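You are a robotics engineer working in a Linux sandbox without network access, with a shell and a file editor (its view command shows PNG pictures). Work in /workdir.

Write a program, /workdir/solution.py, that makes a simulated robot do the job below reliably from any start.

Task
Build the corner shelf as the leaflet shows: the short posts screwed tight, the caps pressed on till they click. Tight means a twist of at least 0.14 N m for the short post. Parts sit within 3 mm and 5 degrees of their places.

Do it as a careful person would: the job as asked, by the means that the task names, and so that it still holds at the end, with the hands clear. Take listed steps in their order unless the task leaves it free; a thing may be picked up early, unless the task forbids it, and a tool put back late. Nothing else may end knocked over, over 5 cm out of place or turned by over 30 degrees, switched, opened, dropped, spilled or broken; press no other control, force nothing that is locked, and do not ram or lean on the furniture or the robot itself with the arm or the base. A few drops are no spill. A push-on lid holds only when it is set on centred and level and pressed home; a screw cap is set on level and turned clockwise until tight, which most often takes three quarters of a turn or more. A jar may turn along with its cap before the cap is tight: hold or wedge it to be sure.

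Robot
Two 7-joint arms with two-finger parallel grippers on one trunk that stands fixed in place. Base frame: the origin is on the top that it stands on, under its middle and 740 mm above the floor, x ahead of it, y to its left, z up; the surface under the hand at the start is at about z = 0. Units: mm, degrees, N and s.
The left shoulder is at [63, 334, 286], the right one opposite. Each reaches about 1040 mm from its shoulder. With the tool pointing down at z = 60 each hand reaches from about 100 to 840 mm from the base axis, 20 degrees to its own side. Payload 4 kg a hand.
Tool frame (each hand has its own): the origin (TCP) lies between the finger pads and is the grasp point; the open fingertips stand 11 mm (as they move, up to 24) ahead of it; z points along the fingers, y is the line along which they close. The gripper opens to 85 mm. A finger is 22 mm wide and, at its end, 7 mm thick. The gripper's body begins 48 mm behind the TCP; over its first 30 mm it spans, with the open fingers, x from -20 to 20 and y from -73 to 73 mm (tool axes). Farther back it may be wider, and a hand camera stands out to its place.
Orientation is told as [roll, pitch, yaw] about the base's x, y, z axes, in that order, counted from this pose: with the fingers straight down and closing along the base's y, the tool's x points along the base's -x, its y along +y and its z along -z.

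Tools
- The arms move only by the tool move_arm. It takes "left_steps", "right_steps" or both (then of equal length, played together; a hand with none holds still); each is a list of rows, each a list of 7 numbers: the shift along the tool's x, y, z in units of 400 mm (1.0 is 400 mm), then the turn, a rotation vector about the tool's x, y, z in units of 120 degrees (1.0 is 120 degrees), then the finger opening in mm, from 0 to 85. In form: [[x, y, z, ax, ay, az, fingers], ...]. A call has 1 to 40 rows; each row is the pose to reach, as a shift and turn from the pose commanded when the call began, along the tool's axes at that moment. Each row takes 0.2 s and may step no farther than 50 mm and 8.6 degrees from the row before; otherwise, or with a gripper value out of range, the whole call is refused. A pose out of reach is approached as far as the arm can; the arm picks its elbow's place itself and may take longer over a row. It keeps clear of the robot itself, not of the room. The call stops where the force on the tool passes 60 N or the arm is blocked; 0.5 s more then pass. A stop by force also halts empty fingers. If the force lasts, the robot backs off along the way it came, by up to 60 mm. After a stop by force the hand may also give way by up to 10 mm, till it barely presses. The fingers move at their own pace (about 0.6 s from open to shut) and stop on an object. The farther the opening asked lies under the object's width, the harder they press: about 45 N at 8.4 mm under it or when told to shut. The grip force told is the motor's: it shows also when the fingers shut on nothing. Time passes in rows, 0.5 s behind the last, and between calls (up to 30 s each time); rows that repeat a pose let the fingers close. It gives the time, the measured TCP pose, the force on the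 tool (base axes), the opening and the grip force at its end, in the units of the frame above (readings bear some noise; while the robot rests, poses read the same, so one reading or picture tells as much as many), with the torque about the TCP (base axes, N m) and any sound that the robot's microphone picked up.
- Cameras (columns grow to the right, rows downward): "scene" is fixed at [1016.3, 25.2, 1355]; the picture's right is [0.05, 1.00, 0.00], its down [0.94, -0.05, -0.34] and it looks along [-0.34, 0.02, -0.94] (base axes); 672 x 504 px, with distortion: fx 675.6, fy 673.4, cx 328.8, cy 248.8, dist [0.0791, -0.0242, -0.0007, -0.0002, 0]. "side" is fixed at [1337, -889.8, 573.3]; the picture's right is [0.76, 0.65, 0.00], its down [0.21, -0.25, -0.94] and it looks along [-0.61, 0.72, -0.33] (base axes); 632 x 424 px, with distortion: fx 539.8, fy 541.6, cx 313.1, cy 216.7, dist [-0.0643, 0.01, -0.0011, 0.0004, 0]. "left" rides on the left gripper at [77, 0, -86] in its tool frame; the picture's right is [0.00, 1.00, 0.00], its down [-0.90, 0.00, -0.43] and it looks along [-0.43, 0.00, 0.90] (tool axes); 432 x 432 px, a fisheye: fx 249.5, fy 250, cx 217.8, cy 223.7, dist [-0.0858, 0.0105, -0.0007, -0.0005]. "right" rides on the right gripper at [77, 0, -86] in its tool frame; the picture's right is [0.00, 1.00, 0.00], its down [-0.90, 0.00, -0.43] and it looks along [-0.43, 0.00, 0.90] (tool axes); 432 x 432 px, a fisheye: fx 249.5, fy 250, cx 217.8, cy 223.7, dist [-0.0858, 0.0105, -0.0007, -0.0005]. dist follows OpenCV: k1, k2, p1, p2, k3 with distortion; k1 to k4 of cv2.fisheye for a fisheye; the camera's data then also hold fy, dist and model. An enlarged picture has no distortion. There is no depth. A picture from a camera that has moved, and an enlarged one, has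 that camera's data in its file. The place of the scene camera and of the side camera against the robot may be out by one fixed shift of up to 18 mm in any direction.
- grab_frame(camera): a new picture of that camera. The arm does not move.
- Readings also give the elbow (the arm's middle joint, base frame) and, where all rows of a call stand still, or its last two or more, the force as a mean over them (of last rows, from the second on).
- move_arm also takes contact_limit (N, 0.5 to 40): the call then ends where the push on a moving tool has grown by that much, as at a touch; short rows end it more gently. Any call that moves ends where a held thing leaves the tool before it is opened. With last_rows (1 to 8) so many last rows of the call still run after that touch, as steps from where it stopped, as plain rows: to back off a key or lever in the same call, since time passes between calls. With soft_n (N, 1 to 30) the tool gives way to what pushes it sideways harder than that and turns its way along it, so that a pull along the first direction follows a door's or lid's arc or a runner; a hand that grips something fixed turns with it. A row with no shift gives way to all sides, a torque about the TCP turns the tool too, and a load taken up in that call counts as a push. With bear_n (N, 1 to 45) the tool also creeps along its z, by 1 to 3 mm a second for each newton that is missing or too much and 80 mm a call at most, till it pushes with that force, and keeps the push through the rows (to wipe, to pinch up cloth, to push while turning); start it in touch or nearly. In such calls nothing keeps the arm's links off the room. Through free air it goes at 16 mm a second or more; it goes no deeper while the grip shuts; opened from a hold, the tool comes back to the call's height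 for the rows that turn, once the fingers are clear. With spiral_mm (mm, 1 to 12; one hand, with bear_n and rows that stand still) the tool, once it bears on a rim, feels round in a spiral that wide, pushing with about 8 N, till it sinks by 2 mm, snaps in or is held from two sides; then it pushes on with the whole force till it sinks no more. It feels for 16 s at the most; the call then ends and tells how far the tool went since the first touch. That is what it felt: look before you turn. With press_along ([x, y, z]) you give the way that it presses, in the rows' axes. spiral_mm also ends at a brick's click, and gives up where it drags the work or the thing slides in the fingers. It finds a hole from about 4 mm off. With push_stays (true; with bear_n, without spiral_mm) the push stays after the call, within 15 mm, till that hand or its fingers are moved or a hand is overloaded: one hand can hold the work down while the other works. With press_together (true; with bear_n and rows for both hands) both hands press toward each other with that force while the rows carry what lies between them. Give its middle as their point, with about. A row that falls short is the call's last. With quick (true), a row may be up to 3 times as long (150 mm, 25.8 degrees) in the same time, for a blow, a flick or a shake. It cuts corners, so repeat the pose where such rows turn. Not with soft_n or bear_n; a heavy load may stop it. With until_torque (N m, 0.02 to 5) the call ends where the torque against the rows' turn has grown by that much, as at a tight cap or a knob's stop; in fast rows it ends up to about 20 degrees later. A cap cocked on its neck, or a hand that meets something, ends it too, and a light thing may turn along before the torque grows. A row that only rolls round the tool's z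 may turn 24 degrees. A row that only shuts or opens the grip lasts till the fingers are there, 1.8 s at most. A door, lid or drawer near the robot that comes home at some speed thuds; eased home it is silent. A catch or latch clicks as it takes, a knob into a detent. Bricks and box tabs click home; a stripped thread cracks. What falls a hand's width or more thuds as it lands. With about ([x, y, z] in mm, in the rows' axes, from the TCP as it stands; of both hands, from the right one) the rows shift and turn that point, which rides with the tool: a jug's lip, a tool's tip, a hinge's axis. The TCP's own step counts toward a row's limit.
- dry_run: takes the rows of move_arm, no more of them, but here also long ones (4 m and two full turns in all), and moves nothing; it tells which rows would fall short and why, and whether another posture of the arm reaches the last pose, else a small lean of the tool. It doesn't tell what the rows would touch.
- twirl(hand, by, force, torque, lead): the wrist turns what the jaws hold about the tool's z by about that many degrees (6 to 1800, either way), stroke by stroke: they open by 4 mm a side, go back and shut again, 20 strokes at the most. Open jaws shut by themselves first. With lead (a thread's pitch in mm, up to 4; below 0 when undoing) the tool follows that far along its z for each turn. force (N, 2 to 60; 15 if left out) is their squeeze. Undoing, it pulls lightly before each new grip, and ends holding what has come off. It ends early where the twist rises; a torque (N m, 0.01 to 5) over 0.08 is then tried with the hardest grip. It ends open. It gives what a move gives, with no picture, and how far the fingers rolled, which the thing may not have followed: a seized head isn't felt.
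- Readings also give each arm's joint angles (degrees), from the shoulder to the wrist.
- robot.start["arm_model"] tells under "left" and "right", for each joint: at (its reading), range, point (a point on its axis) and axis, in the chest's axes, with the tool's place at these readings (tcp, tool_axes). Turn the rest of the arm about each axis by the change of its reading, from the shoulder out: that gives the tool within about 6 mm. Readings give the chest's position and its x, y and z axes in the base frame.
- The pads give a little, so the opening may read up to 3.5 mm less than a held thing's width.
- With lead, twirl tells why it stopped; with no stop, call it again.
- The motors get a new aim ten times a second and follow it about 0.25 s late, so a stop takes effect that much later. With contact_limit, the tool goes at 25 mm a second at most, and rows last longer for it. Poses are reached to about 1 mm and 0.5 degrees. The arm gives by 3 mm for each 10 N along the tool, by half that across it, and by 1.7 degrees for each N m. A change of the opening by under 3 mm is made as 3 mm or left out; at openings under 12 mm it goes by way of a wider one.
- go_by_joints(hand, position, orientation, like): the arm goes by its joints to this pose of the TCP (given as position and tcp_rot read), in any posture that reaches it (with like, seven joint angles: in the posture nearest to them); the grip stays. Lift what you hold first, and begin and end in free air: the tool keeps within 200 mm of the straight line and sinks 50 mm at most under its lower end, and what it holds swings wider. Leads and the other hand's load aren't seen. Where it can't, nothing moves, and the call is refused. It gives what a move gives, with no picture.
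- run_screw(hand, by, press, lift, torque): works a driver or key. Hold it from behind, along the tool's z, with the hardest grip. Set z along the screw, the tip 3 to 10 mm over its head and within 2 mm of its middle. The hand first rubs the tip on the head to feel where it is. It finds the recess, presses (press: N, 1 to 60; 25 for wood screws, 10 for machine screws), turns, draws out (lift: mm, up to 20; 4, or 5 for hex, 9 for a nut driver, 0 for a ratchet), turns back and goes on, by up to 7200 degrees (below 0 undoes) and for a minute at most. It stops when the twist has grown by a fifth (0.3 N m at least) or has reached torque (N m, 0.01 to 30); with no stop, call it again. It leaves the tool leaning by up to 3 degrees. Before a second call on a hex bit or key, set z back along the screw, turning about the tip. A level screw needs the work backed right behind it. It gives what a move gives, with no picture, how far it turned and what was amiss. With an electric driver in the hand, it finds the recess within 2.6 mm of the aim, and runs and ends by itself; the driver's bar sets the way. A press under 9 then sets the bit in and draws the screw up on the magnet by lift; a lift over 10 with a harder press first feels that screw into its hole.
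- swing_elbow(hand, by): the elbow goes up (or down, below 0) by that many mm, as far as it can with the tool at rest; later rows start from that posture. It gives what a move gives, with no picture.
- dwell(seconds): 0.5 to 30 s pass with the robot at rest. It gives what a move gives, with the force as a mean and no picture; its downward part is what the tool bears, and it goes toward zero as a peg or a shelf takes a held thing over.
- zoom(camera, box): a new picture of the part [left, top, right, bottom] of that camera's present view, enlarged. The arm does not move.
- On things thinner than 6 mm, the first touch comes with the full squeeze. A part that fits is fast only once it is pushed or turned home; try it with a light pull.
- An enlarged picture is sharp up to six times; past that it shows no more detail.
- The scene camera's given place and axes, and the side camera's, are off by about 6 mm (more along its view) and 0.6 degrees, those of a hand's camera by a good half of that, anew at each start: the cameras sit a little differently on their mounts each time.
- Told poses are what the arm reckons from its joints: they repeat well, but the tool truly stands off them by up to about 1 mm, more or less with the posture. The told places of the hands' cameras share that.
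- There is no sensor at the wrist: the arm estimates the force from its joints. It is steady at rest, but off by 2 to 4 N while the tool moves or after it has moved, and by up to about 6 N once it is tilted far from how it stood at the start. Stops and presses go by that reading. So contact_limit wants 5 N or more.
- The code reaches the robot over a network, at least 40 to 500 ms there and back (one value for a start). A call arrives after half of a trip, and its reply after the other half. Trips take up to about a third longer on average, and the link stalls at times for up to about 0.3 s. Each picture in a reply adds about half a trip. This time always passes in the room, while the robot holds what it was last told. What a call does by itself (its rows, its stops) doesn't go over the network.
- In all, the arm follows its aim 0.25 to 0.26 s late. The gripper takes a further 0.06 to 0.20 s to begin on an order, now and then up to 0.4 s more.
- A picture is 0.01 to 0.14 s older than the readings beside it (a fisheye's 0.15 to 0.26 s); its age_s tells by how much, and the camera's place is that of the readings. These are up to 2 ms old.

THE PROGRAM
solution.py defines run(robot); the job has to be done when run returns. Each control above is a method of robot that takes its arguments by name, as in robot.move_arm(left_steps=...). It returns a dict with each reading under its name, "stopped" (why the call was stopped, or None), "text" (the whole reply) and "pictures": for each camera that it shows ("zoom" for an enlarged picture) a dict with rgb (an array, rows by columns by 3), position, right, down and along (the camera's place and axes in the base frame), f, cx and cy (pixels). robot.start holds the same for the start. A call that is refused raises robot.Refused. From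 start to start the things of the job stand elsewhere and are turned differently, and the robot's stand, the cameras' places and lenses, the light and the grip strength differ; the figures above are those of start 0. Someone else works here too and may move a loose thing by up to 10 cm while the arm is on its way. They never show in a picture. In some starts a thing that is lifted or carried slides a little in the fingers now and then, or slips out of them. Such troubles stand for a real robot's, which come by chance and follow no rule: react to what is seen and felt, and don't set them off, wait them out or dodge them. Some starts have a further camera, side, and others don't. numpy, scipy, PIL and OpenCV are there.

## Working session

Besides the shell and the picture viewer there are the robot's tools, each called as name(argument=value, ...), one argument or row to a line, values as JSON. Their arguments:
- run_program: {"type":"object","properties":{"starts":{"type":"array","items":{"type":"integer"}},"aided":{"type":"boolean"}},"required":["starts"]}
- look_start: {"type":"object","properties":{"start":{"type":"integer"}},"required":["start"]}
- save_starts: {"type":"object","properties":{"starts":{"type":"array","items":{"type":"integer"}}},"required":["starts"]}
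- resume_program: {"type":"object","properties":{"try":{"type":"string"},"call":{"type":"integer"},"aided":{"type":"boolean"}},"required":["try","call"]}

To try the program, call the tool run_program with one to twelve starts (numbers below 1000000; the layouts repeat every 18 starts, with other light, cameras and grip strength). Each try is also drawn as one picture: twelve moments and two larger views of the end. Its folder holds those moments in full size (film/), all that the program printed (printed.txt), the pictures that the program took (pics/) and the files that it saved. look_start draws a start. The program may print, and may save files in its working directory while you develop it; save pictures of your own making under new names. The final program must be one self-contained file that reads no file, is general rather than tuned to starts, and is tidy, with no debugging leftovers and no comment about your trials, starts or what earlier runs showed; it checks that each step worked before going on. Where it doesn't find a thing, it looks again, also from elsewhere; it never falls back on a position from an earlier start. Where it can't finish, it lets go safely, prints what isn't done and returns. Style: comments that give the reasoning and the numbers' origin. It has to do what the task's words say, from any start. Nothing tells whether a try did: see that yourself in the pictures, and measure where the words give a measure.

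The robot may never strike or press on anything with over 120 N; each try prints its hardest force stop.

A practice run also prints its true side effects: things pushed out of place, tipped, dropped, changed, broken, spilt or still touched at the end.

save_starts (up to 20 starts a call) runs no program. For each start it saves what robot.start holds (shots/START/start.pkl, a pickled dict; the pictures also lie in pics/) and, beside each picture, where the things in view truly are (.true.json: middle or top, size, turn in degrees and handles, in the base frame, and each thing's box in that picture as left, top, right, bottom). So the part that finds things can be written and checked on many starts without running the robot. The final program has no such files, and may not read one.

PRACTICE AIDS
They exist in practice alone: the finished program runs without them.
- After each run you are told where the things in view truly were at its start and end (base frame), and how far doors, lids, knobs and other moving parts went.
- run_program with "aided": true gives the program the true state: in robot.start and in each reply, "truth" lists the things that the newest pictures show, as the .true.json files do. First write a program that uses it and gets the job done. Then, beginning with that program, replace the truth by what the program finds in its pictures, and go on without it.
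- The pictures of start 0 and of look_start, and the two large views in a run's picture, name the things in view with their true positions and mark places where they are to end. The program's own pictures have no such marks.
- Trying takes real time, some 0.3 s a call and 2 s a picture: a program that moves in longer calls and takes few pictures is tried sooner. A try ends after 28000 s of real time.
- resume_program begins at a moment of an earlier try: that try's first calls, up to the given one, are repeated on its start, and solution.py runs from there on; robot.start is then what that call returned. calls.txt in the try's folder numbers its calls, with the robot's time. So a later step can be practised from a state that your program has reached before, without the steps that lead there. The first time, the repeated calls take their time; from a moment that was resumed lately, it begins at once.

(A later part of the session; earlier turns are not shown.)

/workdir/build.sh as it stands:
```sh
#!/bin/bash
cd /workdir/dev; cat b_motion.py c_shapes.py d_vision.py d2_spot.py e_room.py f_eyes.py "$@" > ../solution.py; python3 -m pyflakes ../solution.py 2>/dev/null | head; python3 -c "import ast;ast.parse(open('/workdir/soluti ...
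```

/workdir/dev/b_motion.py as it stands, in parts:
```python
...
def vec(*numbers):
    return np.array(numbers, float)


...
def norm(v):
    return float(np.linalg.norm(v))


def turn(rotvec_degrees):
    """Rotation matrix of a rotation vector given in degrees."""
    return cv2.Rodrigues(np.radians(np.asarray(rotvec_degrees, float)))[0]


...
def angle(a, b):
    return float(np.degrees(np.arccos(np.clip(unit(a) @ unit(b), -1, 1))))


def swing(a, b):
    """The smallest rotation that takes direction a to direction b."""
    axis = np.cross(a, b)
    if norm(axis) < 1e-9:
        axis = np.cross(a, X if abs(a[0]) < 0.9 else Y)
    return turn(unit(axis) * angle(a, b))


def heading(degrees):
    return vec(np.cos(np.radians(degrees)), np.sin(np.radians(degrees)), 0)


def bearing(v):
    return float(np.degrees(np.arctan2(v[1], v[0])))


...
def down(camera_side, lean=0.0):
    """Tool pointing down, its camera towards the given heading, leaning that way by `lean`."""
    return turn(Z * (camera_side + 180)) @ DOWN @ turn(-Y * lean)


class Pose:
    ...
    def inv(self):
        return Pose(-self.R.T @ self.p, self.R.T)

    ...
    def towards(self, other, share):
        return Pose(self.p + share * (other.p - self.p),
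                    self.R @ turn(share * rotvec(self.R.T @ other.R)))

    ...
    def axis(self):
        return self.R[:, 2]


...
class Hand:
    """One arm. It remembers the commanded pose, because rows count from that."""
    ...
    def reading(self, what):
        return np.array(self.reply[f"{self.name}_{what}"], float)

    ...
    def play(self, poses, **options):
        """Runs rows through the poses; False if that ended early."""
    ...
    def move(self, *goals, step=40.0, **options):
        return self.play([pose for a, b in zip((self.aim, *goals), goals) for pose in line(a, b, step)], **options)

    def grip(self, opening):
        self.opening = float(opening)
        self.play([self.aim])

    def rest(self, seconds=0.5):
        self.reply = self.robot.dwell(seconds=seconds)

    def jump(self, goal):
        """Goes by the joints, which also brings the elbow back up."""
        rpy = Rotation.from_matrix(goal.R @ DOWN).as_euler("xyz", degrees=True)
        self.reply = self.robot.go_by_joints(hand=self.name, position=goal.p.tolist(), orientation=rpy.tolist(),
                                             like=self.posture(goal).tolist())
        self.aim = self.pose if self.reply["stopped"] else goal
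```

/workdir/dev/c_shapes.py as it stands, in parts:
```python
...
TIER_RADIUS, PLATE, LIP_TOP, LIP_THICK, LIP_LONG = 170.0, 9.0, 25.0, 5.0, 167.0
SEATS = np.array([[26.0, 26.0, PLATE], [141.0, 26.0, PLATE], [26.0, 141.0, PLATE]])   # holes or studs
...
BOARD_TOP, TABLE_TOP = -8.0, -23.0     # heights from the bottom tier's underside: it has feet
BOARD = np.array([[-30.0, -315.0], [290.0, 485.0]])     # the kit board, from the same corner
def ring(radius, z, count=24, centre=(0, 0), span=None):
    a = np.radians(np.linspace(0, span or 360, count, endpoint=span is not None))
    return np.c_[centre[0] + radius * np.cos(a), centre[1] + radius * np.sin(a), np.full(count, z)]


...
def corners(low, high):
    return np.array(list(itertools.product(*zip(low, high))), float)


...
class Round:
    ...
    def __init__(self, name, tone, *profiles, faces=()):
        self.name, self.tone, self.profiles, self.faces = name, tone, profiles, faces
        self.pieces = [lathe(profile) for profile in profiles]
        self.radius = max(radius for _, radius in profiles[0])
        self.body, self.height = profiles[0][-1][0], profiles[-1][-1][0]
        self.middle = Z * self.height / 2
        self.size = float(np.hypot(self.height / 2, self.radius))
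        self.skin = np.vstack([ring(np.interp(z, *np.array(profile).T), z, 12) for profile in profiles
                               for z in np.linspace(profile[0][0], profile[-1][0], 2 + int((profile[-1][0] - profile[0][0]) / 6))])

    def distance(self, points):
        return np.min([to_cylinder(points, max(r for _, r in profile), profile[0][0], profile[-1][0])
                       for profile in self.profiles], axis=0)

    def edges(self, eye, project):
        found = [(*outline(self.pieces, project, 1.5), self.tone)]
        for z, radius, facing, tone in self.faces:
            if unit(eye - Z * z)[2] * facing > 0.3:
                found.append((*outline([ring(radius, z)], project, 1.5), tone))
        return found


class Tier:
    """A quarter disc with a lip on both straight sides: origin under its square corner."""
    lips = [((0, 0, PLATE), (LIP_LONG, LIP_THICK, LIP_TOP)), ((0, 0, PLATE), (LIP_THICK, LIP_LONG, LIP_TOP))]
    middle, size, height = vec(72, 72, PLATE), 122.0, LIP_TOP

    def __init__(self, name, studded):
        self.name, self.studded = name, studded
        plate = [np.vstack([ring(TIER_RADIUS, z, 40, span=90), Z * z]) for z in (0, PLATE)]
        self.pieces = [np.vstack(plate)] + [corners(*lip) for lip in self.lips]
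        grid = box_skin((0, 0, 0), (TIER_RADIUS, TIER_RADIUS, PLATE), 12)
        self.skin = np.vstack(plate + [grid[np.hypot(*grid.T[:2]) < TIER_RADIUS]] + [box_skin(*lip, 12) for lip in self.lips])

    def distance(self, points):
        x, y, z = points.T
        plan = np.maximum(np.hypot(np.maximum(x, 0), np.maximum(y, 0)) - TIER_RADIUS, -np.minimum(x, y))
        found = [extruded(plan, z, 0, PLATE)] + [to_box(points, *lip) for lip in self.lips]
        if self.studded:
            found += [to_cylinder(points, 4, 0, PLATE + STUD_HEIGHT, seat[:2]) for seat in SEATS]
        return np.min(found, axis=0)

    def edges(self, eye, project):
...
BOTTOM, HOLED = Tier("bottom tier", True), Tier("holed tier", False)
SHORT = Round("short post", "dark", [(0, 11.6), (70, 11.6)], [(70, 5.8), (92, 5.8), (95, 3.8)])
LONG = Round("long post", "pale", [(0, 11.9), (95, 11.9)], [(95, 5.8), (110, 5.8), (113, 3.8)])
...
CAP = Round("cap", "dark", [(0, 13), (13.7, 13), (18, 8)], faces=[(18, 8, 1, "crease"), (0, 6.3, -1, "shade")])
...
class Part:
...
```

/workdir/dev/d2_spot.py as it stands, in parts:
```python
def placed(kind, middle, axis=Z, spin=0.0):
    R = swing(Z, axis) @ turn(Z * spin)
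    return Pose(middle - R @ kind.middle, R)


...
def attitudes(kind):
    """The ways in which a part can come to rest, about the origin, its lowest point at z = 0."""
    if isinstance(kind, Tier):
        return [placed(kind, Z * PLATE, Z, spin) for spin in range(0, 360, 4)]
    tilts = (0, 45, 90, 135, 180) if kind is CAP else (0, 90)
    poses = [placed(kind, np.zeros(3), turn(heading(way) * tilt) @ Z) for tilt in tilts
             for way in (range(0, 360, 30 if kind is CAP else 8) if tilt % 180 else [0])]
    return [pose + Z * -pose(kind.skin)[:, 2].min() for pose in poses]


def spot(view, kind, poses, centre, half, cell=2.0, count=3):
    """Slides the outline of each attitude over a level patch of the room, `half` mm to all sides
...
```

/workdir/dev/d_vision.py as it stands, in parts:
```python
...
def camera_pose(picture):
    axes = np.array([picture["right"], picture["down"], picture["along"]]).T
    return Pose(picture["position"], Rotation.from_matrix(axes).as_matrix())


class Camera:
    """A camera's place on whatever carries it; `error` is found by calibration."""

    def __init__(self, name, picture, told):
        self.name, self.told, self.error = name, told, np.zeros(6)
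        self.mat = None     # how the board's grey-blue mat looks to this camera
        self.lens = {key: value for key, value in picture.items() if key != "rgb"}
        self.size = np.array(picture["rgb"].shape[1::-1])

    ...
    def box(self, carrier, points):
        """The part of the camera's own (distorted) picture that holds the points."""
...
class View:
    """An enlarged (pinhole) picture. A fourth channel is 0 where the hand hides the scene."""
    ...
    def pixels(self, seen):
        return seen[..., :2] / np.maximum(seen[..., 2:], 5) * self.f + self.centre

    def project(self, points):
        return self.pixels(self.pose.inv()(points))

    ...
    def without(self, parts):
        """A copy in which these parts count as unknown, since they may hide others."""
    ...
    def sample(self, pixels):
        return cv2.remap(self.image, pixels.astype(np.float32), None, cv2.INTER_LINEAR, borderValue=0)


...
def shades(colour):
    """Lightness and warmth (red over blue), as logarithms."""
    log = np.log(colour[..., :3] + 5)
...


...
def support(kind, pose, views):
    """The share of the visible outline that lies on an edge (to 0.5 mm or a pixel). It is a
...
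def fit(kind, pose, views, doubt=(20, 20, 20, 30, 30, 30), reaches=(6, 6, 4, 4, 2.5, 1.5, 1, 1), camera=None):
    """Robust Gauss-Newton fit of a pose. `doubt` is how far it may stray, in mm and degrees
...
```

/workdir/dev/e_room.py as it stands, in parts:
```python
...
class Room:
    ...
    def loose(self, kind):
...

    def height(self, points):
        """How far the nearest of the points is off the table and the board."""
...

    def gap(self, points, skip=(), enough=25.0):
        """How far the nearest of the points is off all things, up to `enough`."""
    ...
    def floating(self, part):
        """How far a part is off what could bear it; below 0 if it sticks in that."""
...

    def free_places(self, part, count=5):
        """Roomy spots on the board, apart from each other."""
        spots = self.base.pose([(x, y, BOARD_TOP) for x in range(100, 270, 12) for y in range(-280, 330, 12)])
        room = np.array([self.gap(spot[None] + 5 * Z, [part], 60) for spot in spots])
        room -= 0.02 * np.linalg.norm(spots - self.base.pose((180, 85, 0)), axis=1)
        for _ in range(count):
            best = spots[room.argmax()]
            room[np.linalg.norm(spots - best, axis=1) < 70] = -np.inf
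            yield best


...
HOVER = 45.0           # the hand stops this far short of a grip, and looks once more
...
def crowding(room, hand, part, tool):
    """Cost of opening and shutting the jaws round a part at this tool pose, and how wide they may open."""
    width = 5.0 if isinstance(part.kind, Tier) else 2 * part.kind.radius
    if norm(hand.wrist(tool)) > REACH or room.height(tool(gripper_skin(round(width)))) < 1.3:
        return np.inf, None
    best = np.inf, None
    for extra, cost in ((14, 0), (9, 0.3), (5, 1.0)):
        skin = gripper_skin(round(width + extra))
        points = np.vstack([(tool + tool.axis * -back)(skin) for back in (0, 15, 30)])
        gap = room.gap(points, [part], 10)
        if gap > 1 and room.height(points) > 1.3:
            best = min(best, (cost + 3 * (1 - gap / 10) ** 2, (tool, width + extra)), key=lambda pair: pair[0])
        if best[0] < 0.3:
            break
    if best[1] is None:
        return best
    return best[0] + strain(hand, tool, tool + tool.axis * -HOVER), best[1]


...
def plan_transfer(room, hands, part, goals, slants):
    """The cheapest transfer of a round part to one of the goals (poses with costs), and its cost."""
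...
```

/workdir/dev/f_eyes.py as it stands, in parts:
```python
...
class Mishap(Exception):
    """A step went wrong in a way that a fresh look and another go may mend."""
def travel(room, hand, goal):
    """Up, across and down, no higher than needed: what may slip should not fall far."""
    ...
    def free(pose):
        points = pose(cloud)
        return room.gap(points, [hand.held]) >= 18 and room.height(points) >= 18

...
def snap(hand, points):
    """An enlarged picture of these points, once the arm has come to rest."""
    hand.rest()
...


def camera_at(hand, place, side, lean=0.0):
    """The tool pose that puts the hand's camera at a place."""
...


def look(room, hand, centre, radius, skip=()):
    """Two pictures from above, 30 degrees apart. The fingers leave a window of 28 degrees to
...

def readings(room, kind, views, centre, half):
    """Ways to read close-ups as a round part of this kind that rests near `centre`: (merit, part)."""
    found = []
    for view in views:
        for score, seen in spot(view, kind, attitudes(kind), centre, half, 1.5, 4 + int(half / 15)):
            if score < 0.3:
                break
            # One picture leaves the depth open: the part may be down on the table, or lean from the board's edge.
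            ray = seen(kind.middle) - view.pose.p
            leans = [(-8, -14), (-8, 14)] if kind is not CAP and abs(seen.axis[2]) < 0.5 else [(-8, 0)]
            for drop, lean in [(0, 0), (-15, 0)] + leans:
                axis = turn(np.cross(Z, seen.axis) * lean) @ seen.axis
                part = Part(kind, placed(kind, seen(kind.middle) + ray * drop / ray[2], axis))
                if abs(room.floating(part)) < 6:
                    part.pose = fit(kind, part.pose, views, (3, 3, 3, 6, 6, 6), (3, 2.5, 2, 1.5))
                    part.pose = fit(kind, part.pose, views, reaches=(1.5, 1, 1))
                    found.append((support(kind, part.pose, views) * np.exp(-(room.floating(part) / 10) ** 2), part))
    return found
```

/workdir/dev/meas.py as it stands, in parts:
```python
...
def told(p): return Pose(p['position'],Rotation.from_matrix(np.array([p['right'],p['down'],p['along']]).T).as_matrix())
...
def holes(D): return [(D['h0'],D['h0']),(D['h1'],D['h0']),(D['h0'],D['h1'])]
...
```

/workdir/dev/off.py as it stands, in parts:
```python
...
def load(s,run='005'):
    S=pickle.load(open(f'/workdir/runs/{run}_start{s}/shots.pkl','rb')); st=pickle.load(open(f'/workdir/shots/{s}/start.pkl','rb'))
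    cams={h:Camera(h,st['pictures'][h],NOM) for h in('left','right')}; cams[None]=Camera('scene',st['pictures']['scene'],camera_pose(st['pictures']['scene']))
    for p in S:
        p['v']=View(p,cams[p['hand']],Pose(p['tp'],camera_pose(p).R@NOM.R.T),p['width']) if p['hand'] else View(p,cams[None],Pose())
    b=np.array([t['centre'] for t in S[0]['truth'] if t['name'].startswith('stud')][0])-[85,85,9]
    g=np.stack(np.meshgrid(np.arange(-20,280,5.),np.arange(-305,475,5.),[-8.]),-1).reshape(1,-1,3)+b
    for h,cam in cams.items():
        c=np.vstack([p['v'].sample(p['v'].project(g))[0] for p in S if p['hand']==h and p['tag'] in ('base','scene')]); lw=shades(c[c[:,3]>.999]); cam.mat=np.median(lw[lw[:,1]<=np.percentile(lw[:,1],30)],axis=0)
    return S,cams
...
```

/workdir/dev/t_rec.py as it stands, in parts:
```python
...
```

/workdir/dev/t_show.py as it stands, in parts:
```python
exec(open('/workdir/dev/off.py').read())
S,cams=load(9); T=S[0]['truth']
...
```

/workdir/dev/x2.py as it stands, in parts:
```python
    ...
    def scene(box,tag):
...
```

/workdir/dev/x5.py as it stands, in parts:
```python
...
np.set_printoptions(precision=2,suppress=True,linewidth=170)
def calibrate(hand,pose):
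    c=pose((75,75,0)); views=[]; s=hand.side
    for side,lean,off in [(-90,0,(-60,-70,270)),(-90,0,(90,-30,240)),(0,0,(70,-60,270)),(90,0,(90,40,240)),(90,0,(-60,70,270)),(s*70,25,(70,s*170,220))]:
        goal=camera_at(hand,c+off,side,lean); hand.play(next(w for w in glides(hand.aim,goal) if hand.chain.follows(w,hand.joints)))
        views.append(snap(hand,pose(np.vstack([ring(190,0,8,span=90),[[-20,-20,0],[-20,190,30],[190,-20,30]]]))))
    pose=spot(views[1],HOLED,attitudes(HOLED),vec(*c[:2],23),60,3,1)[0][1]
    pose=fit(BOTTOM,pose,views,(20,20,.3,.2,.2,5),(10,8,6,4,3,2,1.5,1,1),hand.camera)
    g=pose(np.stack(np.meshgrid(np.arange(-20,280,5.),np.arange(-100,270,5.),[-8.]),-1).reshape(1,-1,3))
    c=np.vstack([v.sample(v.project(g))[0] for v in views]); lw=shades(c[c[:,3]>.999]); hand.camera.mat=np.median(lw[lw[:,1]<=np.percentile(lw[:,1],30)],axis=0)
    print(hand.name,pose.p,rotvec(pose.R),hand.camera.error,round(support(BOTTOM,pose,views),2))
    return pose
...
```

View /workdir/pics/m.png

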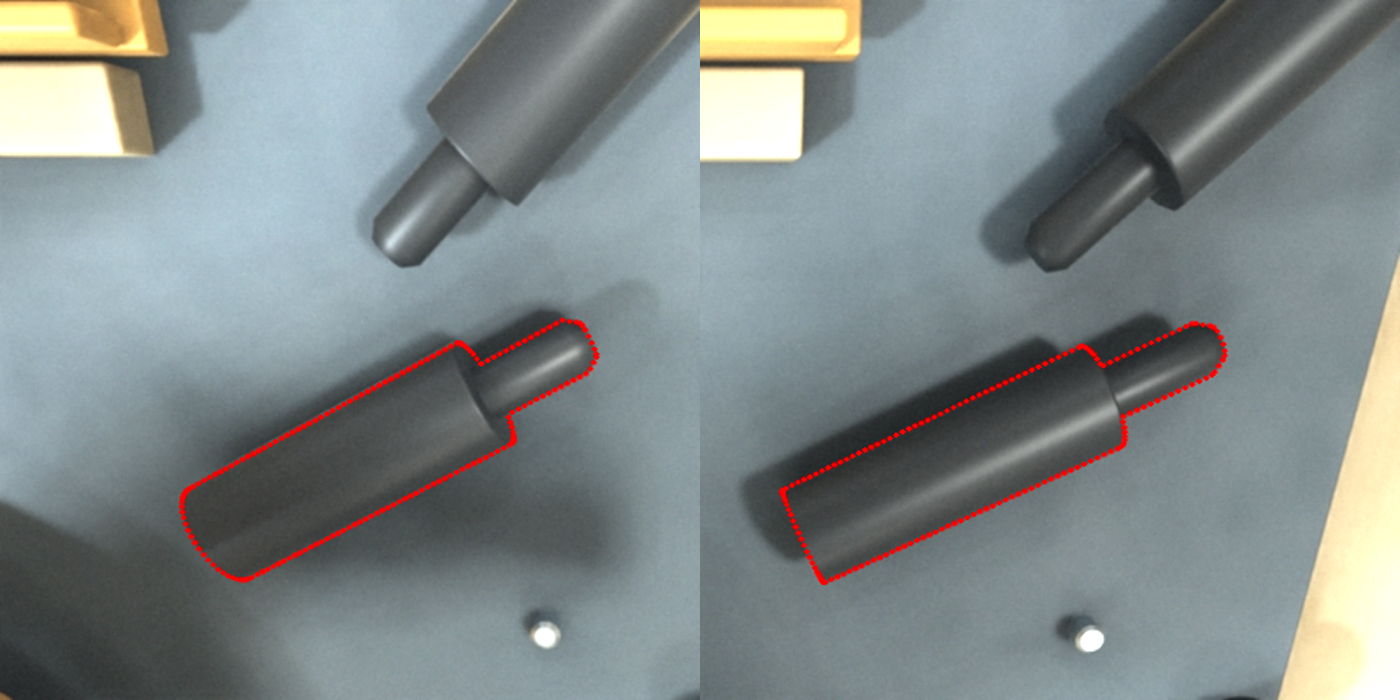

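```bash
cd /workdir; python3 - <<'E'
s=open('dev/d2_spot.py').read()
s=s.replace("30 if kind is CAP else 8","30 if kind is CAP else 6")
open('dev/d2_spot.py','w').write(s)
s=open('dev/f_eyes.py').read()
s=s[:s.index('\n\ndef readings(')]+'''

def readings(room, kind, views, centre, half):
    """Ways to read close-ups as a round part of this kind that rests near `centre`: (merit, part)."""
    def tried(pose):
        pose = fit(kind, pose, views, (3, 3, 3, 6, 6, 6), (3, 2, 1.5))
        part = Part(kind, fit(kind, pose, views, reaches=(1.5, 1, 1)))
        return support(kind, part.pose, views) * np.exp(-(room.floating(part) / 10) ** 2), part

    starts = []
    for view in views:
        for score, seen in spot(view, kind, attitudes(kind), centre, half, 1.5, 4 + int(half / 15)):
            # One picture leaves the depth open: the part may be down on the table, or lean from the board's edge.
            ray = seen(kind.middle) - view.pose.p
            leans = [(-8, -14), (-8, 14)] if kind is not CAP and abs(seen.axis[2]) < 0.5 else [(-8, 0)]
            for drop, lean in [(0, 0), (-15, 0)] + leans:
                pose = placed(kind, seen(kind.middle) + ray * drop / ray[2], turn(np.cross(Z, seen.axis) * lean) @ seen.axis)
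                if score > 0.3 and abs(room.floating(Part(kind, pose))) < 6:
                    starts.append(pose)
    found = [tried(pose) for pose in starts]
    # A hard shadow along one side can draw a fit off, so doubtful ones are begun again a little aside.
    if found and max(merit for merit, _ in found) < 0.55:
        found += [tried(pose + heading(way) * 3) for pose in starts[:1] + starts[len(starts) // 2:][:1] for way in range(0, 360, 60)]
    return found
'''
open('dev/f_eyes.py','w').write(s)
E
t(){ (python3 dev/t_rec.py "$1" 0 2 3 > /tmp/a.txt & python3 dev/t_rec.py "$1" 5 9 15 > /tmp/b.txt; wait); cat /tmp/a.txt /tmp/b.txt; }; t "pass"
```

```text
0 6 s90 0.62 d1.8 t89 /0.47 | s90 0.75 d0.4 t90 /0.59 | s90 0.61 d0.4 t91 /0.40 | c0 0.75 d0.8 t0 /0.38 | c0 0.78 d0.6 t0 /0.39 | c0 0.77 d0.5 t0 /0.42
2 6 s108 0.57 d1.0 t107 /0.52 | s90 0.63 d0.8 t89 /0.46 | c0 0.67 d0.4 t0 /0.36 | s90 0.71 d0.2 t89 /0.54 | c0 0.83 d1.1 t0 /0.41 | c0 0.79 d1.4 t0 /0.43
3 6 s91 0.80 d0.4 t91 /0.62 | s107 0.82 d1.1 t106 /0.58 | s90 0.63 d0.4 t90 /0.46 | c0 0.83 d1.0 t0 /0.35 | c0 0.81 d1.0 t0 /0.34 | c0 0.77 d0.2 t0 /0.41
5 6 s90 0.92 d0.3 t89 /0.67 | s90 0.72 d1.4 t90 /0.54 | c0 0.81 d0.9 t0 /0.38 | s90 0.83 d1.2 t90 /0.56 | c0 0.77 d1.6 t0 /0.42 | c0 0.72 d0.3 t0 /0.40
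9 6 s90 0.55 d0.8 t89 /0.39 | s79 0.78 d1.0 t79 /0.62 | s90 0.44 d0.9 t90 /0.23 | c0 0.71 d0.6 t0 /0.40 | c41 0.73 d1.2 t40 /0.53 | c0 0.77 d0.5 t0 /0.40
15 5 s90 0.75 d1.2 t90 /0.55 | c0 0.85 d1.4 t0 /0.34 | s90 0.81 d0.8 t89 /0.60 | s90 0.63 d0.6 t89 /0.44 | c180 0.78 d0.6 t179 /0.49 | c0 0.80 d0.5 t0 /0.47
```

```bash
cd /workdir; cat > dev/g_job.py <<'E'


# ---------------------------------------------------------------------------------------------
# Finding the kit and handling its parts.
# ---------------------------------------------------------------------------------------------

KIT = {SHORT: 3, LONG: 3, CAP: 3, HOLED: 2}


def mat_shades(base, views):
    """How the board's mat looks in these pictures: the coolest third of what shows of the board."""
    grid = np.stack(np.meshgrid(*(np.arange(a + 10, b - 10, 5) for a, b in BOARD.T), [BOARD_TOP]), -1)
    colours = np.vstack([view.sample(view.project(base(grid[:, :, 0]))).reshape(-1, 4) for view in views])
    found = shades(colours[colours[:, 3] > 0.999])
    return np.median(found[found[:, 1] <= np.percentile(found[:, 1], 33)], axis=0)


def overlap(a, b):
    return b.kind.distance(b.pose.inv()(a.pose(a.kind.skin))).min() < -4 or norm(a.middle - b.middle) < 15


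def centred(kind, carried):
    """A round part's pose in the tool frame, once the pads have brought its axis between them."""
    return Pose(carried(kind.middle) * (1, 0, 1), swing(carried.axis, carried.axis * (1, 0, 1)) @ carried.R) @ Pose(-kind.middle)


class Bench:
    def __init__(self, robot):
        self.robot, self.room = robot, None
        self.hands = [Hand(robot, name) for name in ("right", "left")]
        pictures = robot.start["pictures"]
        for hand in self.hands:
            hand.camera = Camera(pictures[hand.name], hand.pose.inv() @ camera_pose(pictures[hand.name]))
        self.scene = Camera(pictures["scene"], camera_pose(pictures["scene"]))
        self.bases = {}         # the bottom tier's pose as each arm reckons it

    @staticmethod
    def home(hand):
        """High up on its own side: out of the other arm's way and of the scene camera's sight."""
        return Pose((450, 450 * hand.side, 390), down(0))

    def park(self, hand):
        if norm(hand.aim.p - self.home(hand).p) > 5:
            travel(self.room, hand, self.home(hand))

    def use(self, hand):
        """Only one arm is over the work at a time."""
        for other in self.hands:
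            if other is not hand:
                self.park(other)
        return hand

    def nearest(self, point):
        return self.use(self.hands[int(point[1] > 0)])

    def overview(self, points):
        picture = self.robot.zoom(camera="scene", box=self.scene.box(Pose(), points))["pictures"]["zoom"]
        return View(picture, self.scene, Pose())

    def set_up(self):
        """Finds the bottom tier, and calibrates all three cameras on it."""
        for hand in self.hands:
            hand.move(hand.aim + Z * max(390 - hand.aim.p[2], 0))
            hand.jump(self.home(hand))
        view = self.overview(corners((200, -600, 0), (800, 600, 0)))
        tiers = [fit(HOLED, pose, [view], (20, 20, 0.1, 0.1, 0.1, 5)) for y in (-330, 0, 330)
                 for score, pose in spot(view, HOLED, attitudes(HOLED), vec(500, y, 30), 200, 4, 3) if score > 0.5]
        # The bottom tier lies between the other two, and shows studs where they show holes.
        for rough in sorted(tiers, key=lambda pose: support(HOLED, pose, [view]) - support(BOTTOM, pose, [view])):
            if all(self.calibrate(hand, rough) for hand in self.hands):
                break
        else:
            raise Mishap("the bottom tier is not to be seen")
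        self.room = Room(Part(BOTTOM, self.bases[self.hands[0]].towards(self.bases[self.hands[1]], 0.5)))
        base = self.room.base.pose
        self.scene.mat = mat_shades(base, [view])
        view = self.overview(base(corners((-40, -40, 0), (210, 210, 0))))
        self.scene.told = self.scene.told + (base.p - fit(BOTTOM, rough + Z * (base.p - rough.p), [view], (20, 20, 0.1, 0.1, 0.1, 5)).p)
        fit(BOTTOM, base, [view], np.full(6, 0.01), camera=self.scene)

    def calibrate(self, hand, rough):
        """Six pictures from all round tell the tier's place apart from the camera's mounting error.
        The tier's height is known from the top that it stands on, which fixes the scale."""
        middle, views = rough(vec(75, 75, 0)), []
        for side, lean, offset in ((-90, 0, (-60, -70, 270)), (-90, 0, (90, -30, 240)), (0, 0, (70, -60, 270)),
                                   (90, 0, (90, 40, 240)), (90, 0, (-60, 70, 270)), (70 * hand.side, 25, (70, 170 * hand.side, 220))):
            travel(None, hand, camera_at(hand, middle + offset, side, lean))
            views.append(snap(hand, rough(np.vstack([ring(195, 0, 8, span=90), corners((-20, -20, 0), (0, 190, 30))]))))
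        travel(None, hand, self.home(hand))
        pose = spot(views[1], HOLED, attitudes(HOLED), vec(*middle[:2], -TABLE_TOP), 60, 3, 1)[0][1]
        hand.camera.error = np.zeros(6)
        pose = fit(BOTTOM, pose, views, (20, 20, 0.3, 0.2, 0.2, 5), (10, 8, 6, 4, 3, 2, 1.5, 1, 1), hand.camera)
        self.bases[hand], hand.camera.mat = pose, mat_shades(pose, views)
        return support(BOTTOM, pose, views) > max(0.45, support(HOLED, pose, views))

    def missing(self, kind):
        return KIT[kind] - sum(part.kind is kind for part in self.room.parts)

    def survey(self):
        """Finds all loose parts anew. The scene camera tells where to look, the close-ups what is there."""
        room = self.room
        for hand in self.hands:
            self.park(hand)
        room.parts = [part for part in room.parts if part.built]
        tiles = []
        for y in (-305, -55, 195, 445):
            middle = room.base.pose((165, y, BOARD_TOP))
            tiles.append((middle, self.overview(middle + corners((-260, -190, 0), (260, 190, 0)))))
        found = [(score, Part(HOLED, pose), view) for middle, view in tiles
                 for score, pose in spot(view.without(room.parts), HOLED, attitudes(HOLED), middle + vec(-60, 0, 25), 150, 4, 2)]
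        for score, part, view in sorted(found, key=lambda entry: -entry[0]):
            if score > 0.45 and self.missing(HOLED) and all(norm((part.middle - other.middle)[:2]) > 100 for other in room.parts):
                part.pose = fit(HOLED, part.pose, [view], (10, 10, 3, 1, 1, 5))
                room.parts.append(part)
        hints = []
        for middle, view in tiles:
            view = view.without(room.parts)
            for kind, x in itertools.product((LONG, SHORT, CAP), (-125, 125)):
                hints += [(score, Part(kind, pose)) for score, pose in spot(view, kind, attitudes(kind), middle + X * x, 126, 2, 5)]
        hints = [part for score, part in sorted(hints, key=lambda hint: -hint[0] - (hint[1].kind is LONG)) if score > 0.45]
        # The long posts come first: they are tall enough to be in the hands' way.
        room.parts += [part for part in hints if part.kind is LONG and part.tilt < 10][:self.missing(LONG)]
        looked = []
        for hint in hints:
            fresh = all(norm((hint.middle - place)[:2]) > 25 for place in looked)
            if fresh and self.missing(hint.kind) and not any(overlap(hint, part) for part in room.parts):
                looked.append(hint.middle)
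                self.inspect(self.nearest(hint.middle), vec(*hint.middle[:2], room.base.pose.p[2] + BOARD_TOP))

    def inspect(self, hand, centre, half=45.0):
        """Renews what is known of the round parts whose middles lie within `half` of a place."""
        room = self.room

        def there(part):
            return isinstance(part.kind, Round) and not part.built and np.abs((part.middle - centre)[:2]).max() < half

        views = look(room, hand, centre, half + 40, [part for part in room.parts if there(part)])
        room.parts = [part for part in room.parts if not there(part)]
        views = [view.without([part for part in room.parts if part.middle[2] > centre[2] + 14 and (part.built or part.kind is HOLED)]) for view in views]
        found = [entry for kind in (SHORT, LONG, CAP) for entry in readings(room, kind, views, centre, half + 6)]
        for merit, part in sorted(found, key=lambda entry: -entry[0]):
            if merit > 0.42 and self.missing(part.kind) and not any(overlap(part, other) for other in room.parts):
                room.rest(part, views[0].pose.p / 2 + views[1].pose.p / 2)
                room.parts.append(part)
        return [part for part in room.parts if there(part)]

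    def take(self, plan):
        """Grips a round part as planned and lifts it."""
        room, hand, part, kind = self.room, self.use(plan.hand), plan.part, plan.part.kind
        hand.grip(plan.pick_opening)
        travel(room, hand, plan.pick + plan.pick.axis * -HOVER)
        # A last look from close by: the part may have been moved while the arm was on its way.
        view = snap(hand, surround(part)).without([other for other in room.parts if other.kind is HOLED and not other.built])
        before = part.pose
        part.pose = fit(kind, before, [view], (1.5, 1.5, 1.5, 1, 1, 1), (3, 2, 1.5, 1, 1))
        if support(kind, part.pose, [view]) < 0.3:
            raise Mishap(f"a {kind.name} is no longer where it was")
        room.rest(part, view.pose.p)
        tool = part.pose @ before.inv() @ plan.pick
        hand.move(tool + tool.axis * -15)
        if not hand.move(tool, step=5, contact_limit=10) and norm(hand.pose.p - tool.p) > 2.5:
            hand.move(tool + tool.axis * -HOVER)
            raise Mishap(f"the fingers met something on their way to a {kind.name}")
        hand.grip(0)
        hand.held, hand.carried = part, centred(kind, tool.inv() @ part.pose)
        self.check_grip(hand)
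        hand.move(hand.aim + Z * 40, step=15)
        self.check_grip(hand)

    def check_grip(self, hand):
        """The opening reads up to 3.5 mm under the width of what is held."""
        if not -4.5 < hand.width - hand.held.kind.width < 2.5:
            raise Mishap(f"a {hand.held.kind.name} is not in the {hand.name} hand as it should be")

    def look_in_hand(self, hand):
        """Measures how the held part sits now: it can slide and turn between the pads, but no more."""
        kind = hand.held.kind
        view = snap(hand, surround(Part(kind, hand.pose @ hand.carried)))
        self.check_grip(hand)
        # Turned so that its own y is the tool's, which makes the doubts easy to state.
        pose = view.carrier @ hand.carried @ Pose(R=turn(Z * (bearing(hand.carried.R[1]) - 90)))
        pose = fit(kind, pose, [view], (3, 0.5, 3, 0.5, 3, 0.1), (4, 3, 2, 1.5, 1, 1))
        hand.carried = view.carrier.inv() @ pose
        return support(kind, pose, [view])

    def let_go(self, hand, opening):
        hand.held.pose = hand.pose @ hand.carried
        hand.held = None
        hand.grip(opening)
        hand.move(hand.aim + hand.aim.axis * -HOVER, step=15)

    def set_down(self, plan):
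        """Sets the held part on the board, feeling for it."""
        hand, kind = plan.hand, plan.part.kind
        travel(self.room, hand, plan.place + Z * 25)
        self.look_in_hand(hand)
        tool = aligned(plan, hand.carried)
        hand.move(tool + Z * 8, step=10)
        hand.move(tool + Z * -4, step=1.5, contact_limit=5)
        self.let_go(hand, plan.place_opening)

    def fetch(self, kind, goal):
        """Gets a part of this kind into a hand, held along its axis, and gives the plan for its goal."""
        room = self.room
        for _ in range(5):
            if not room.loose(kind):
                raise Mishap(f"no {kind.name} is to be seen")
            part = min(room.loose(kind), key=lambda part: self.choose(part, goal)[0]) if _ == 0 else part
            near = [found for found in self.inspect(self.nearest(part.middle), vec(*part.middle[:2], room.base.pose.p[2] + BOARD_TOP), 25) if found.kind is kind]
            if not near:
                raise Mishap(f"a {kind.name} is no longer where it was")
            part = min(near, key=lambda found: norm(found.middle - part.middle))
            cost, plan, final = self.choose(part, goal)
            if plan is None:
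                raise Mishap(f"there is no room to grip a {kind.name}")
            self.take(plan)
            if final:
                return plan
            self.set_down(plan)
        raise Mishap(f"a {kind.name} does not stay upright")

    def choose(self, part, goal):
        """The next move for a part: to its goal if it can be held along its axis, else upright onto
        the board, else flat onto the board where there is more room to turn it."""
        room, kind, best = self.room, part.kind, (np.inf, None, False)
        slants = [sign * slant for slant in (0, 15, 30, 37, 45, 53, 60, 75, 90, 105, 120, 135) for sign in (1, -1)][1:]
        for handicap, axes in ((0, None), (3, [Z]), (7, [heading(way) for way in range(0, 360, 45)])):
            if best[0] <= handicap + 1:
                break
            if axes is None:
                cost, plan = plan_transfer(room, self.hands, part, [(0, goal)], [0])
            else:
                goals = [(0.1 * rank, placed(kind, spot + Z * (kind.middle[2] if axis[2] else kind.radius), axis))
                         for rank, spot in enumerate(room.free_places(part)) for axis in axes]
                cost, plan = plan_transfer(room, self.hands, part, goals, slants)
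            if cost + handicap < best[0]:
                best = cost + handicap, plan, axes is None
        return best


def surround(part):
    """Points a little way round a part, for framing it."""
    points = part.pose(part.kind.skin)
    return np.vstack([points + step for step in 9 * np.vstack([np.eye(3), -np.eye(3)])])


def aligned(plan, carried):
    """The planned tool pose at the goal, changed as little as will do for how the part really sits."""
    goal = plan.place @ plan.hold.inv()
    R = swing(plan.place.R @ carried.axis, goal.axis) @ plan.place.R
    return Pose(goal.p - R @ carried.p, R)
E
python3 - <<'E'
s=open('/workdir/dev/d_vision.py').read()
s=s.replace('''    def __init__(self, name, picture, told):
        self.name, self.told, self.error = name, told, np.zeros(6)''','''    def __init__(self, picture, told):
        self.told, self.error = told, np.zeros(6)''')
open('/workdir/dev/d_vision.py','w').write(s)
s=open('/workdir/dev/off.py').read()
s=s.replace("Camera(h,st","Camera(st").replace("Camera('scene',st","Camera(st")
open('/workdir/dev/off.py','w').write(s)
s=open('/workdir/dev/c_shapes.py').read()
s=s.replace("        self.body, self.height =","        self.width = 2 * self.radius\n        self.body, self.height =").replace("middle, size, height = vec(72, 72, PLATE), 122.0, LIP_TOP","middle, size, width = vec(72, 72, PLATE), 125.0, LIP_THICK")
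open('/workdir/dev/c_shapes.py','w').write(s)
s=open('/workdir/dev/e_room.py').read()
s=s.replace("    width = 5.0 if isinstance(part.kind, Tier) else 2 * part.kind.radius\n","    width = part.kind.width\n")
s=s.replace('''    def free_places(''','''    def rest(self, part, eye):
        """Pictures tell the depth least well, but a loose part rests on something, mostly flat."""
        for axis in (Z, -Z, part.pose.axis * (1, 1, 0) + 1e-9):
            if angle(part.pose.axis, axis) < 4:
                part.pose = Pose(part.middle, swing(part.pose.axis, axis) @ part.pose.R) @ Pose(-part.kind.middle)
        ray = part.middle - eye
        part.pose = part.pose + ray * -np.clip(self.floating(part), -3, 3) / ray[2]

    def free_places(''')
open('/workdir/dev/e_room.py','w').write(s)
s=open('/workdir/dev/f_eyes.py').read()
s=s.replace("        return room.gap(points, [hand.held]) >= 18 and room.height(points) >= 18","        return room is None or min(room.gap(points, [hand.held]), room.height(points)) >= 18")
open('/workdir/dev/f_eyes.py','w').write(s)
E
cat > dev/z_debug.py <<'E'


# ---- DEV ONLY ----
import time as _time, pickle as _pickle, traceback as _tb, os as _os
np.set_printoptions(precision=1,suppress=True,linewidth=200)
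_LOG=open('log.txt','w'); _T0=_time.time(); _B=[None]; _N=[0]
def log(*a):
    t=max(h.reply['time_s'] for h in _B[0].hands) if _B[0] else 0
    print('%5.0f/%4.0f'%(t,_time.time()-_T0),*a,file=_LOG,flush=True)
def _d(x):
    if isinstance(x,Part): return '%s%s t%.0f b%.0f'%(x.kind.name[0].upper(),x.middle,x.tilt,bearing(x.pose.axis if isinstance(x.kind,Round) else x.pose.R[:,0]))
    if isinstance(x,Hand): return x.name
    if isinstance(x,Pose): return 'P%s lean%.0f cam%.0f'%(x.p,angle(x.axis,-Z),bearing(x.R[:,0]))
    if isinstance(x,Transfer): return '%s %s -> %s open %.0f/%.0f'%(x.hand.name,_d(x.pick),_d(x.place),x.pick_opening,x.place_opening)
    if isinstance(x,(list,tuple)): return '['+', '.join(map(_d,x))+']'
    if isinstance(x,(Round,Tier)): return x.name
    if isinstance(x,float): return '%.2f'%x
    return str(x)
def _draw(v,items):
    im=v.image[...,2::-1].clip(0,255).astype(np.uint8).copy(); im[v.image[...,3]<0.5,2]//=2
    for kind,pose in items:
        rel=v.pose.inv()@pose
        try:
            for P,N,t in kind.edges(rel.inv().p,lambda q:v.pixels(rel(q))):
                if len(P):
                    for u in v.pixels(rel(P)): cv2.circle(im,tuple(int(a) for a in np.clip(u*16,-1e6,1e6)),9,(0,0,255),-1,cv2.LINE_AA,4)
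        except Exception: pass
    return im
_VIEWS=[]
def _dump(tag,items):
    if not _VIEWS: return
    _os.makedirs('dbg',exist_ok=True); _N[0]+=1
    cv2.imwrite('dbg/%03d_%s.jpg'%(_N[0],tag),np.hstack([cv2.resize(_draw(v,items),(int(432*v.image.shape[1]/v.image.shape[0]),432)) for v in _VIEWS[-4:]]))
    _pickle.dump(([(np.dstack([v.raw,(v.image[...,3]*255).astype(np.uint8)]),v.f,v.centre,v.carrier.p,v.carrier.R,v.camera.told.p,v.camera.told.R,v.camera.error,v.camera.mat) for v in _VIEWS],[(k.name,p.p,p.R) for k,p in items]),open('dbg/%03d_%s.pkl'%(_N[0],tag),'wb'))
    _VIEWS.clear(); return _N[0]
_vi=View.__init__
def _vi2(self,picture,*a): _vi(self,picture,*a); self.raw=picture['rgb']; _VIEWS.append(self)
View.__init__=_vi2
def _trace(cls,name,dump=False,extra=None):
    f=getattr(cls,name)
    def g(self,*a,**k):
        if cls.__name__!='Hand': _B[0]=_B[0] or self
        t=_time.time(); r='RAISED'
        try:
            r=f(self,*a,**k); return r
        finally:
            n=''
            if dump and self.room:
                held={id(h.held):h for h in self.hands}
                n=_dump(name,[(p.kind,_VIEWS[-1].carrier@held[id(p)].carried if id(p) in held and name=='look_in_hand' else p.pose) for p in self.room.parts]) if _VIEWS else ''
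            log(name,_d(a),'=>',_d(r),extra(self,*a) if extra and not isinstance(r,str) else '','#%s'%n if n else '','(%.0fs)'%(_time.time()-t))
    setattr(cls,name,g)
_pl=Hand.play
def _play(self,poses,**o):
    r=_pl(self,poses,**o)
    if not r or o: log('   play',self.name,o,'goal',poses[-1].p,'at',self.pose.p,'F',self.reading('contact_force'),'w',self.width,'stop:',self.reply['stopped'],'|',' '.join(l for l in self.reply['text'].split('\n') if not l.startswith(('left_','right_','chest','time_s','stopped')))[:300])
    elif 'sound' in self.reply: log('   sound',self.reply['sound'])
    return r
Hand.play=_play
_trace(Hand,'jump',extra=lambda h,*a:h.joints)
_trace(Bench,'calibrate',extra=lambda s,h,r:(s.bases[h].p,h.camera.error))
_trace(Bench,'set_up',True)
_trace(Bench,'survey',True,lambda s:_d(s.room.parts))
_trace(Bench,'inspect',True); _trace(Bench,'take',True,lambda s,p:(p.hand.width,p.hand.joints)); _trace(Bench,'choose'); _trace(Bench,'set_down',True,lambda s,p:_d(p.part))
_trace(Bench,'look_in_hand',True,lambda s,h:(h.carried.p,h.carried.axis*57.3))
E
cat > dev/x6.py <<'E'
def run(robot):
    b=Bench(robot); b.set_up(); b.survey()
    for seat in SEATS[:1]:
        goal=b.room.base.pose@Pose(seat)
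        plan=b.fetch(SHORT,goal); h=plan.hand
        travel(b.room,h,plan.place+Z*35); b.look_in_hand(h)
        tool=plan.place+(b.bases[h](seat)-goal.p)
        h.move(tool+Z*15,step=10); h.rest(); log('tool',tool.p)
        h.play([h.aim]*3,bear_n=8,spiral_mm=4); log('foot above plate',h.pose.p-tool.p)
        for k in range(3):
            h.reply=robot.twirl(hand=h.name,by=360,force=20,torque=0.2,lead=1.25); h.aim=h.pose; log('twirl',h.pose.p-tool.p,h.width,h.reply['stopped'],h.reply['text'][:400].replace('\n','; '),'...',h.reply['text'][-300:].replace('\n','; '))
            if h.reply['stopped']: break
        h.held=None; h.grip(40); h.move(h.aim+Z*70)
E
./build.sh g_job.py z_debug.py x6.py
```

```text
(no output)
```

run_program(
  starts=[1],
)

```text
start 1: the program crashed; ended at 174 s after 80 calls; force stops 0; side effects: none; picture: runs/011_start1/film.png
truly, at the start (base frame, mm): holed tier middle [450.0, -190.0, 53.0], turned 90.0 degrees; holed tier middle [450.0, 320.0, 53.0], turned 90.0 degrees; long post middle [600.0, 270.0, 72.0], turned 90.0 degrees; long post middle [600.0, 335.0, 72.0], turned 90.0 degrees; long post middle [600.0, 400.0, 72.0], turned 90.0 degrees; short post middle [585.0, -126.0, 27.0], turned 118.0 degrees; post cap middle [479.0, 201.0, 24.0], turned -60.0 degrees; short post middle [650.0, -136.0, 27.0], turned 171.0 degrees; post cap middle [674.0, -55.0, 9.0], turned -153.0 degrees; short post middle [484.0, -326.0, 27.0], turned 88.0 degrees; post cap middle [491.0, -123.0, 24.0], turned 125.0 degrees; corner shelf leaflet middle [183.0, 60.0, 133.0], turned 90.0 degrees; studded bottom tier middle [450.0, 65.0, 32.0], turned 90.0 degrees; corner shelf kit board middle [495.0, 65.0,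 20.0], turned 90.0 degrees
truly, at the end (base frame, mm): holed tier middle [450.0, -190.0, 53.0], turned 90.0 degrees; holed tier middle [450.0, 320.0, 53.0], turned 90.0 degrees; long post middle [600.0, 270.0, 72.0], turned 90.0 degrees; long post middle [600.0, 335.0, 72.0], turned 90.0 degrees; long post middle [600.0, 400.0, 72.0], turned 90.0 degrees; short post middle [585.0, -126.0, 27.0], turned 118.0 degrees; post cap middle [479.0, 201.0, 24.0], turned -60.0 degrees; short post middle [650.0, -136.0, 27.0], turned 171.0 degrees; post cap middle [674.0, -55.0, 9.0], turned -153.0 degrees; short post middle [484.0, -326.0, 27.0], turned 88.0 degrees; post cap middle [491.0, -123.0, 24.0], turned 125.0 degrees; corner shelf kit board middle [495.0, 65.0, 20.0], turned 90.0 degrees; studded bottom tier middle [450.0, 65.0, 32.0], turned 90.0 degrees; seat cover middle [289.0, 669.0, 58.0], its own corners [[418.0, 786.0, 59.0], [170.0, 791.0, 59.0], [163.0, 558.0, 59.0], [411.0, 554.0, 59.0]], 100% lying open; stool seat board middle [290.0, 670.0, 49.0], turned 180.0 degrees
truly, parts that move: first panel cam turns from 0 (shut) to 170 (open) degrees: -0 at the start, -0 to -0 on the way, -0 at the end; island right top drawer slides from 0 (shut) to 351 (open) mm: 0 at the start, 0 to 0 on the way, 0 at the end
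Traceback (most recent call last):
  File "solution.py", line 1289, in run
    plan=b.fetch(SHORT,goal); h=plan.hand
  File "solution.py", line 1179, in fetch
    raise Mishap(f"a {kind.name} is no longer where it was")
<run_path>.Mishap: a short post is no longer where it was
```

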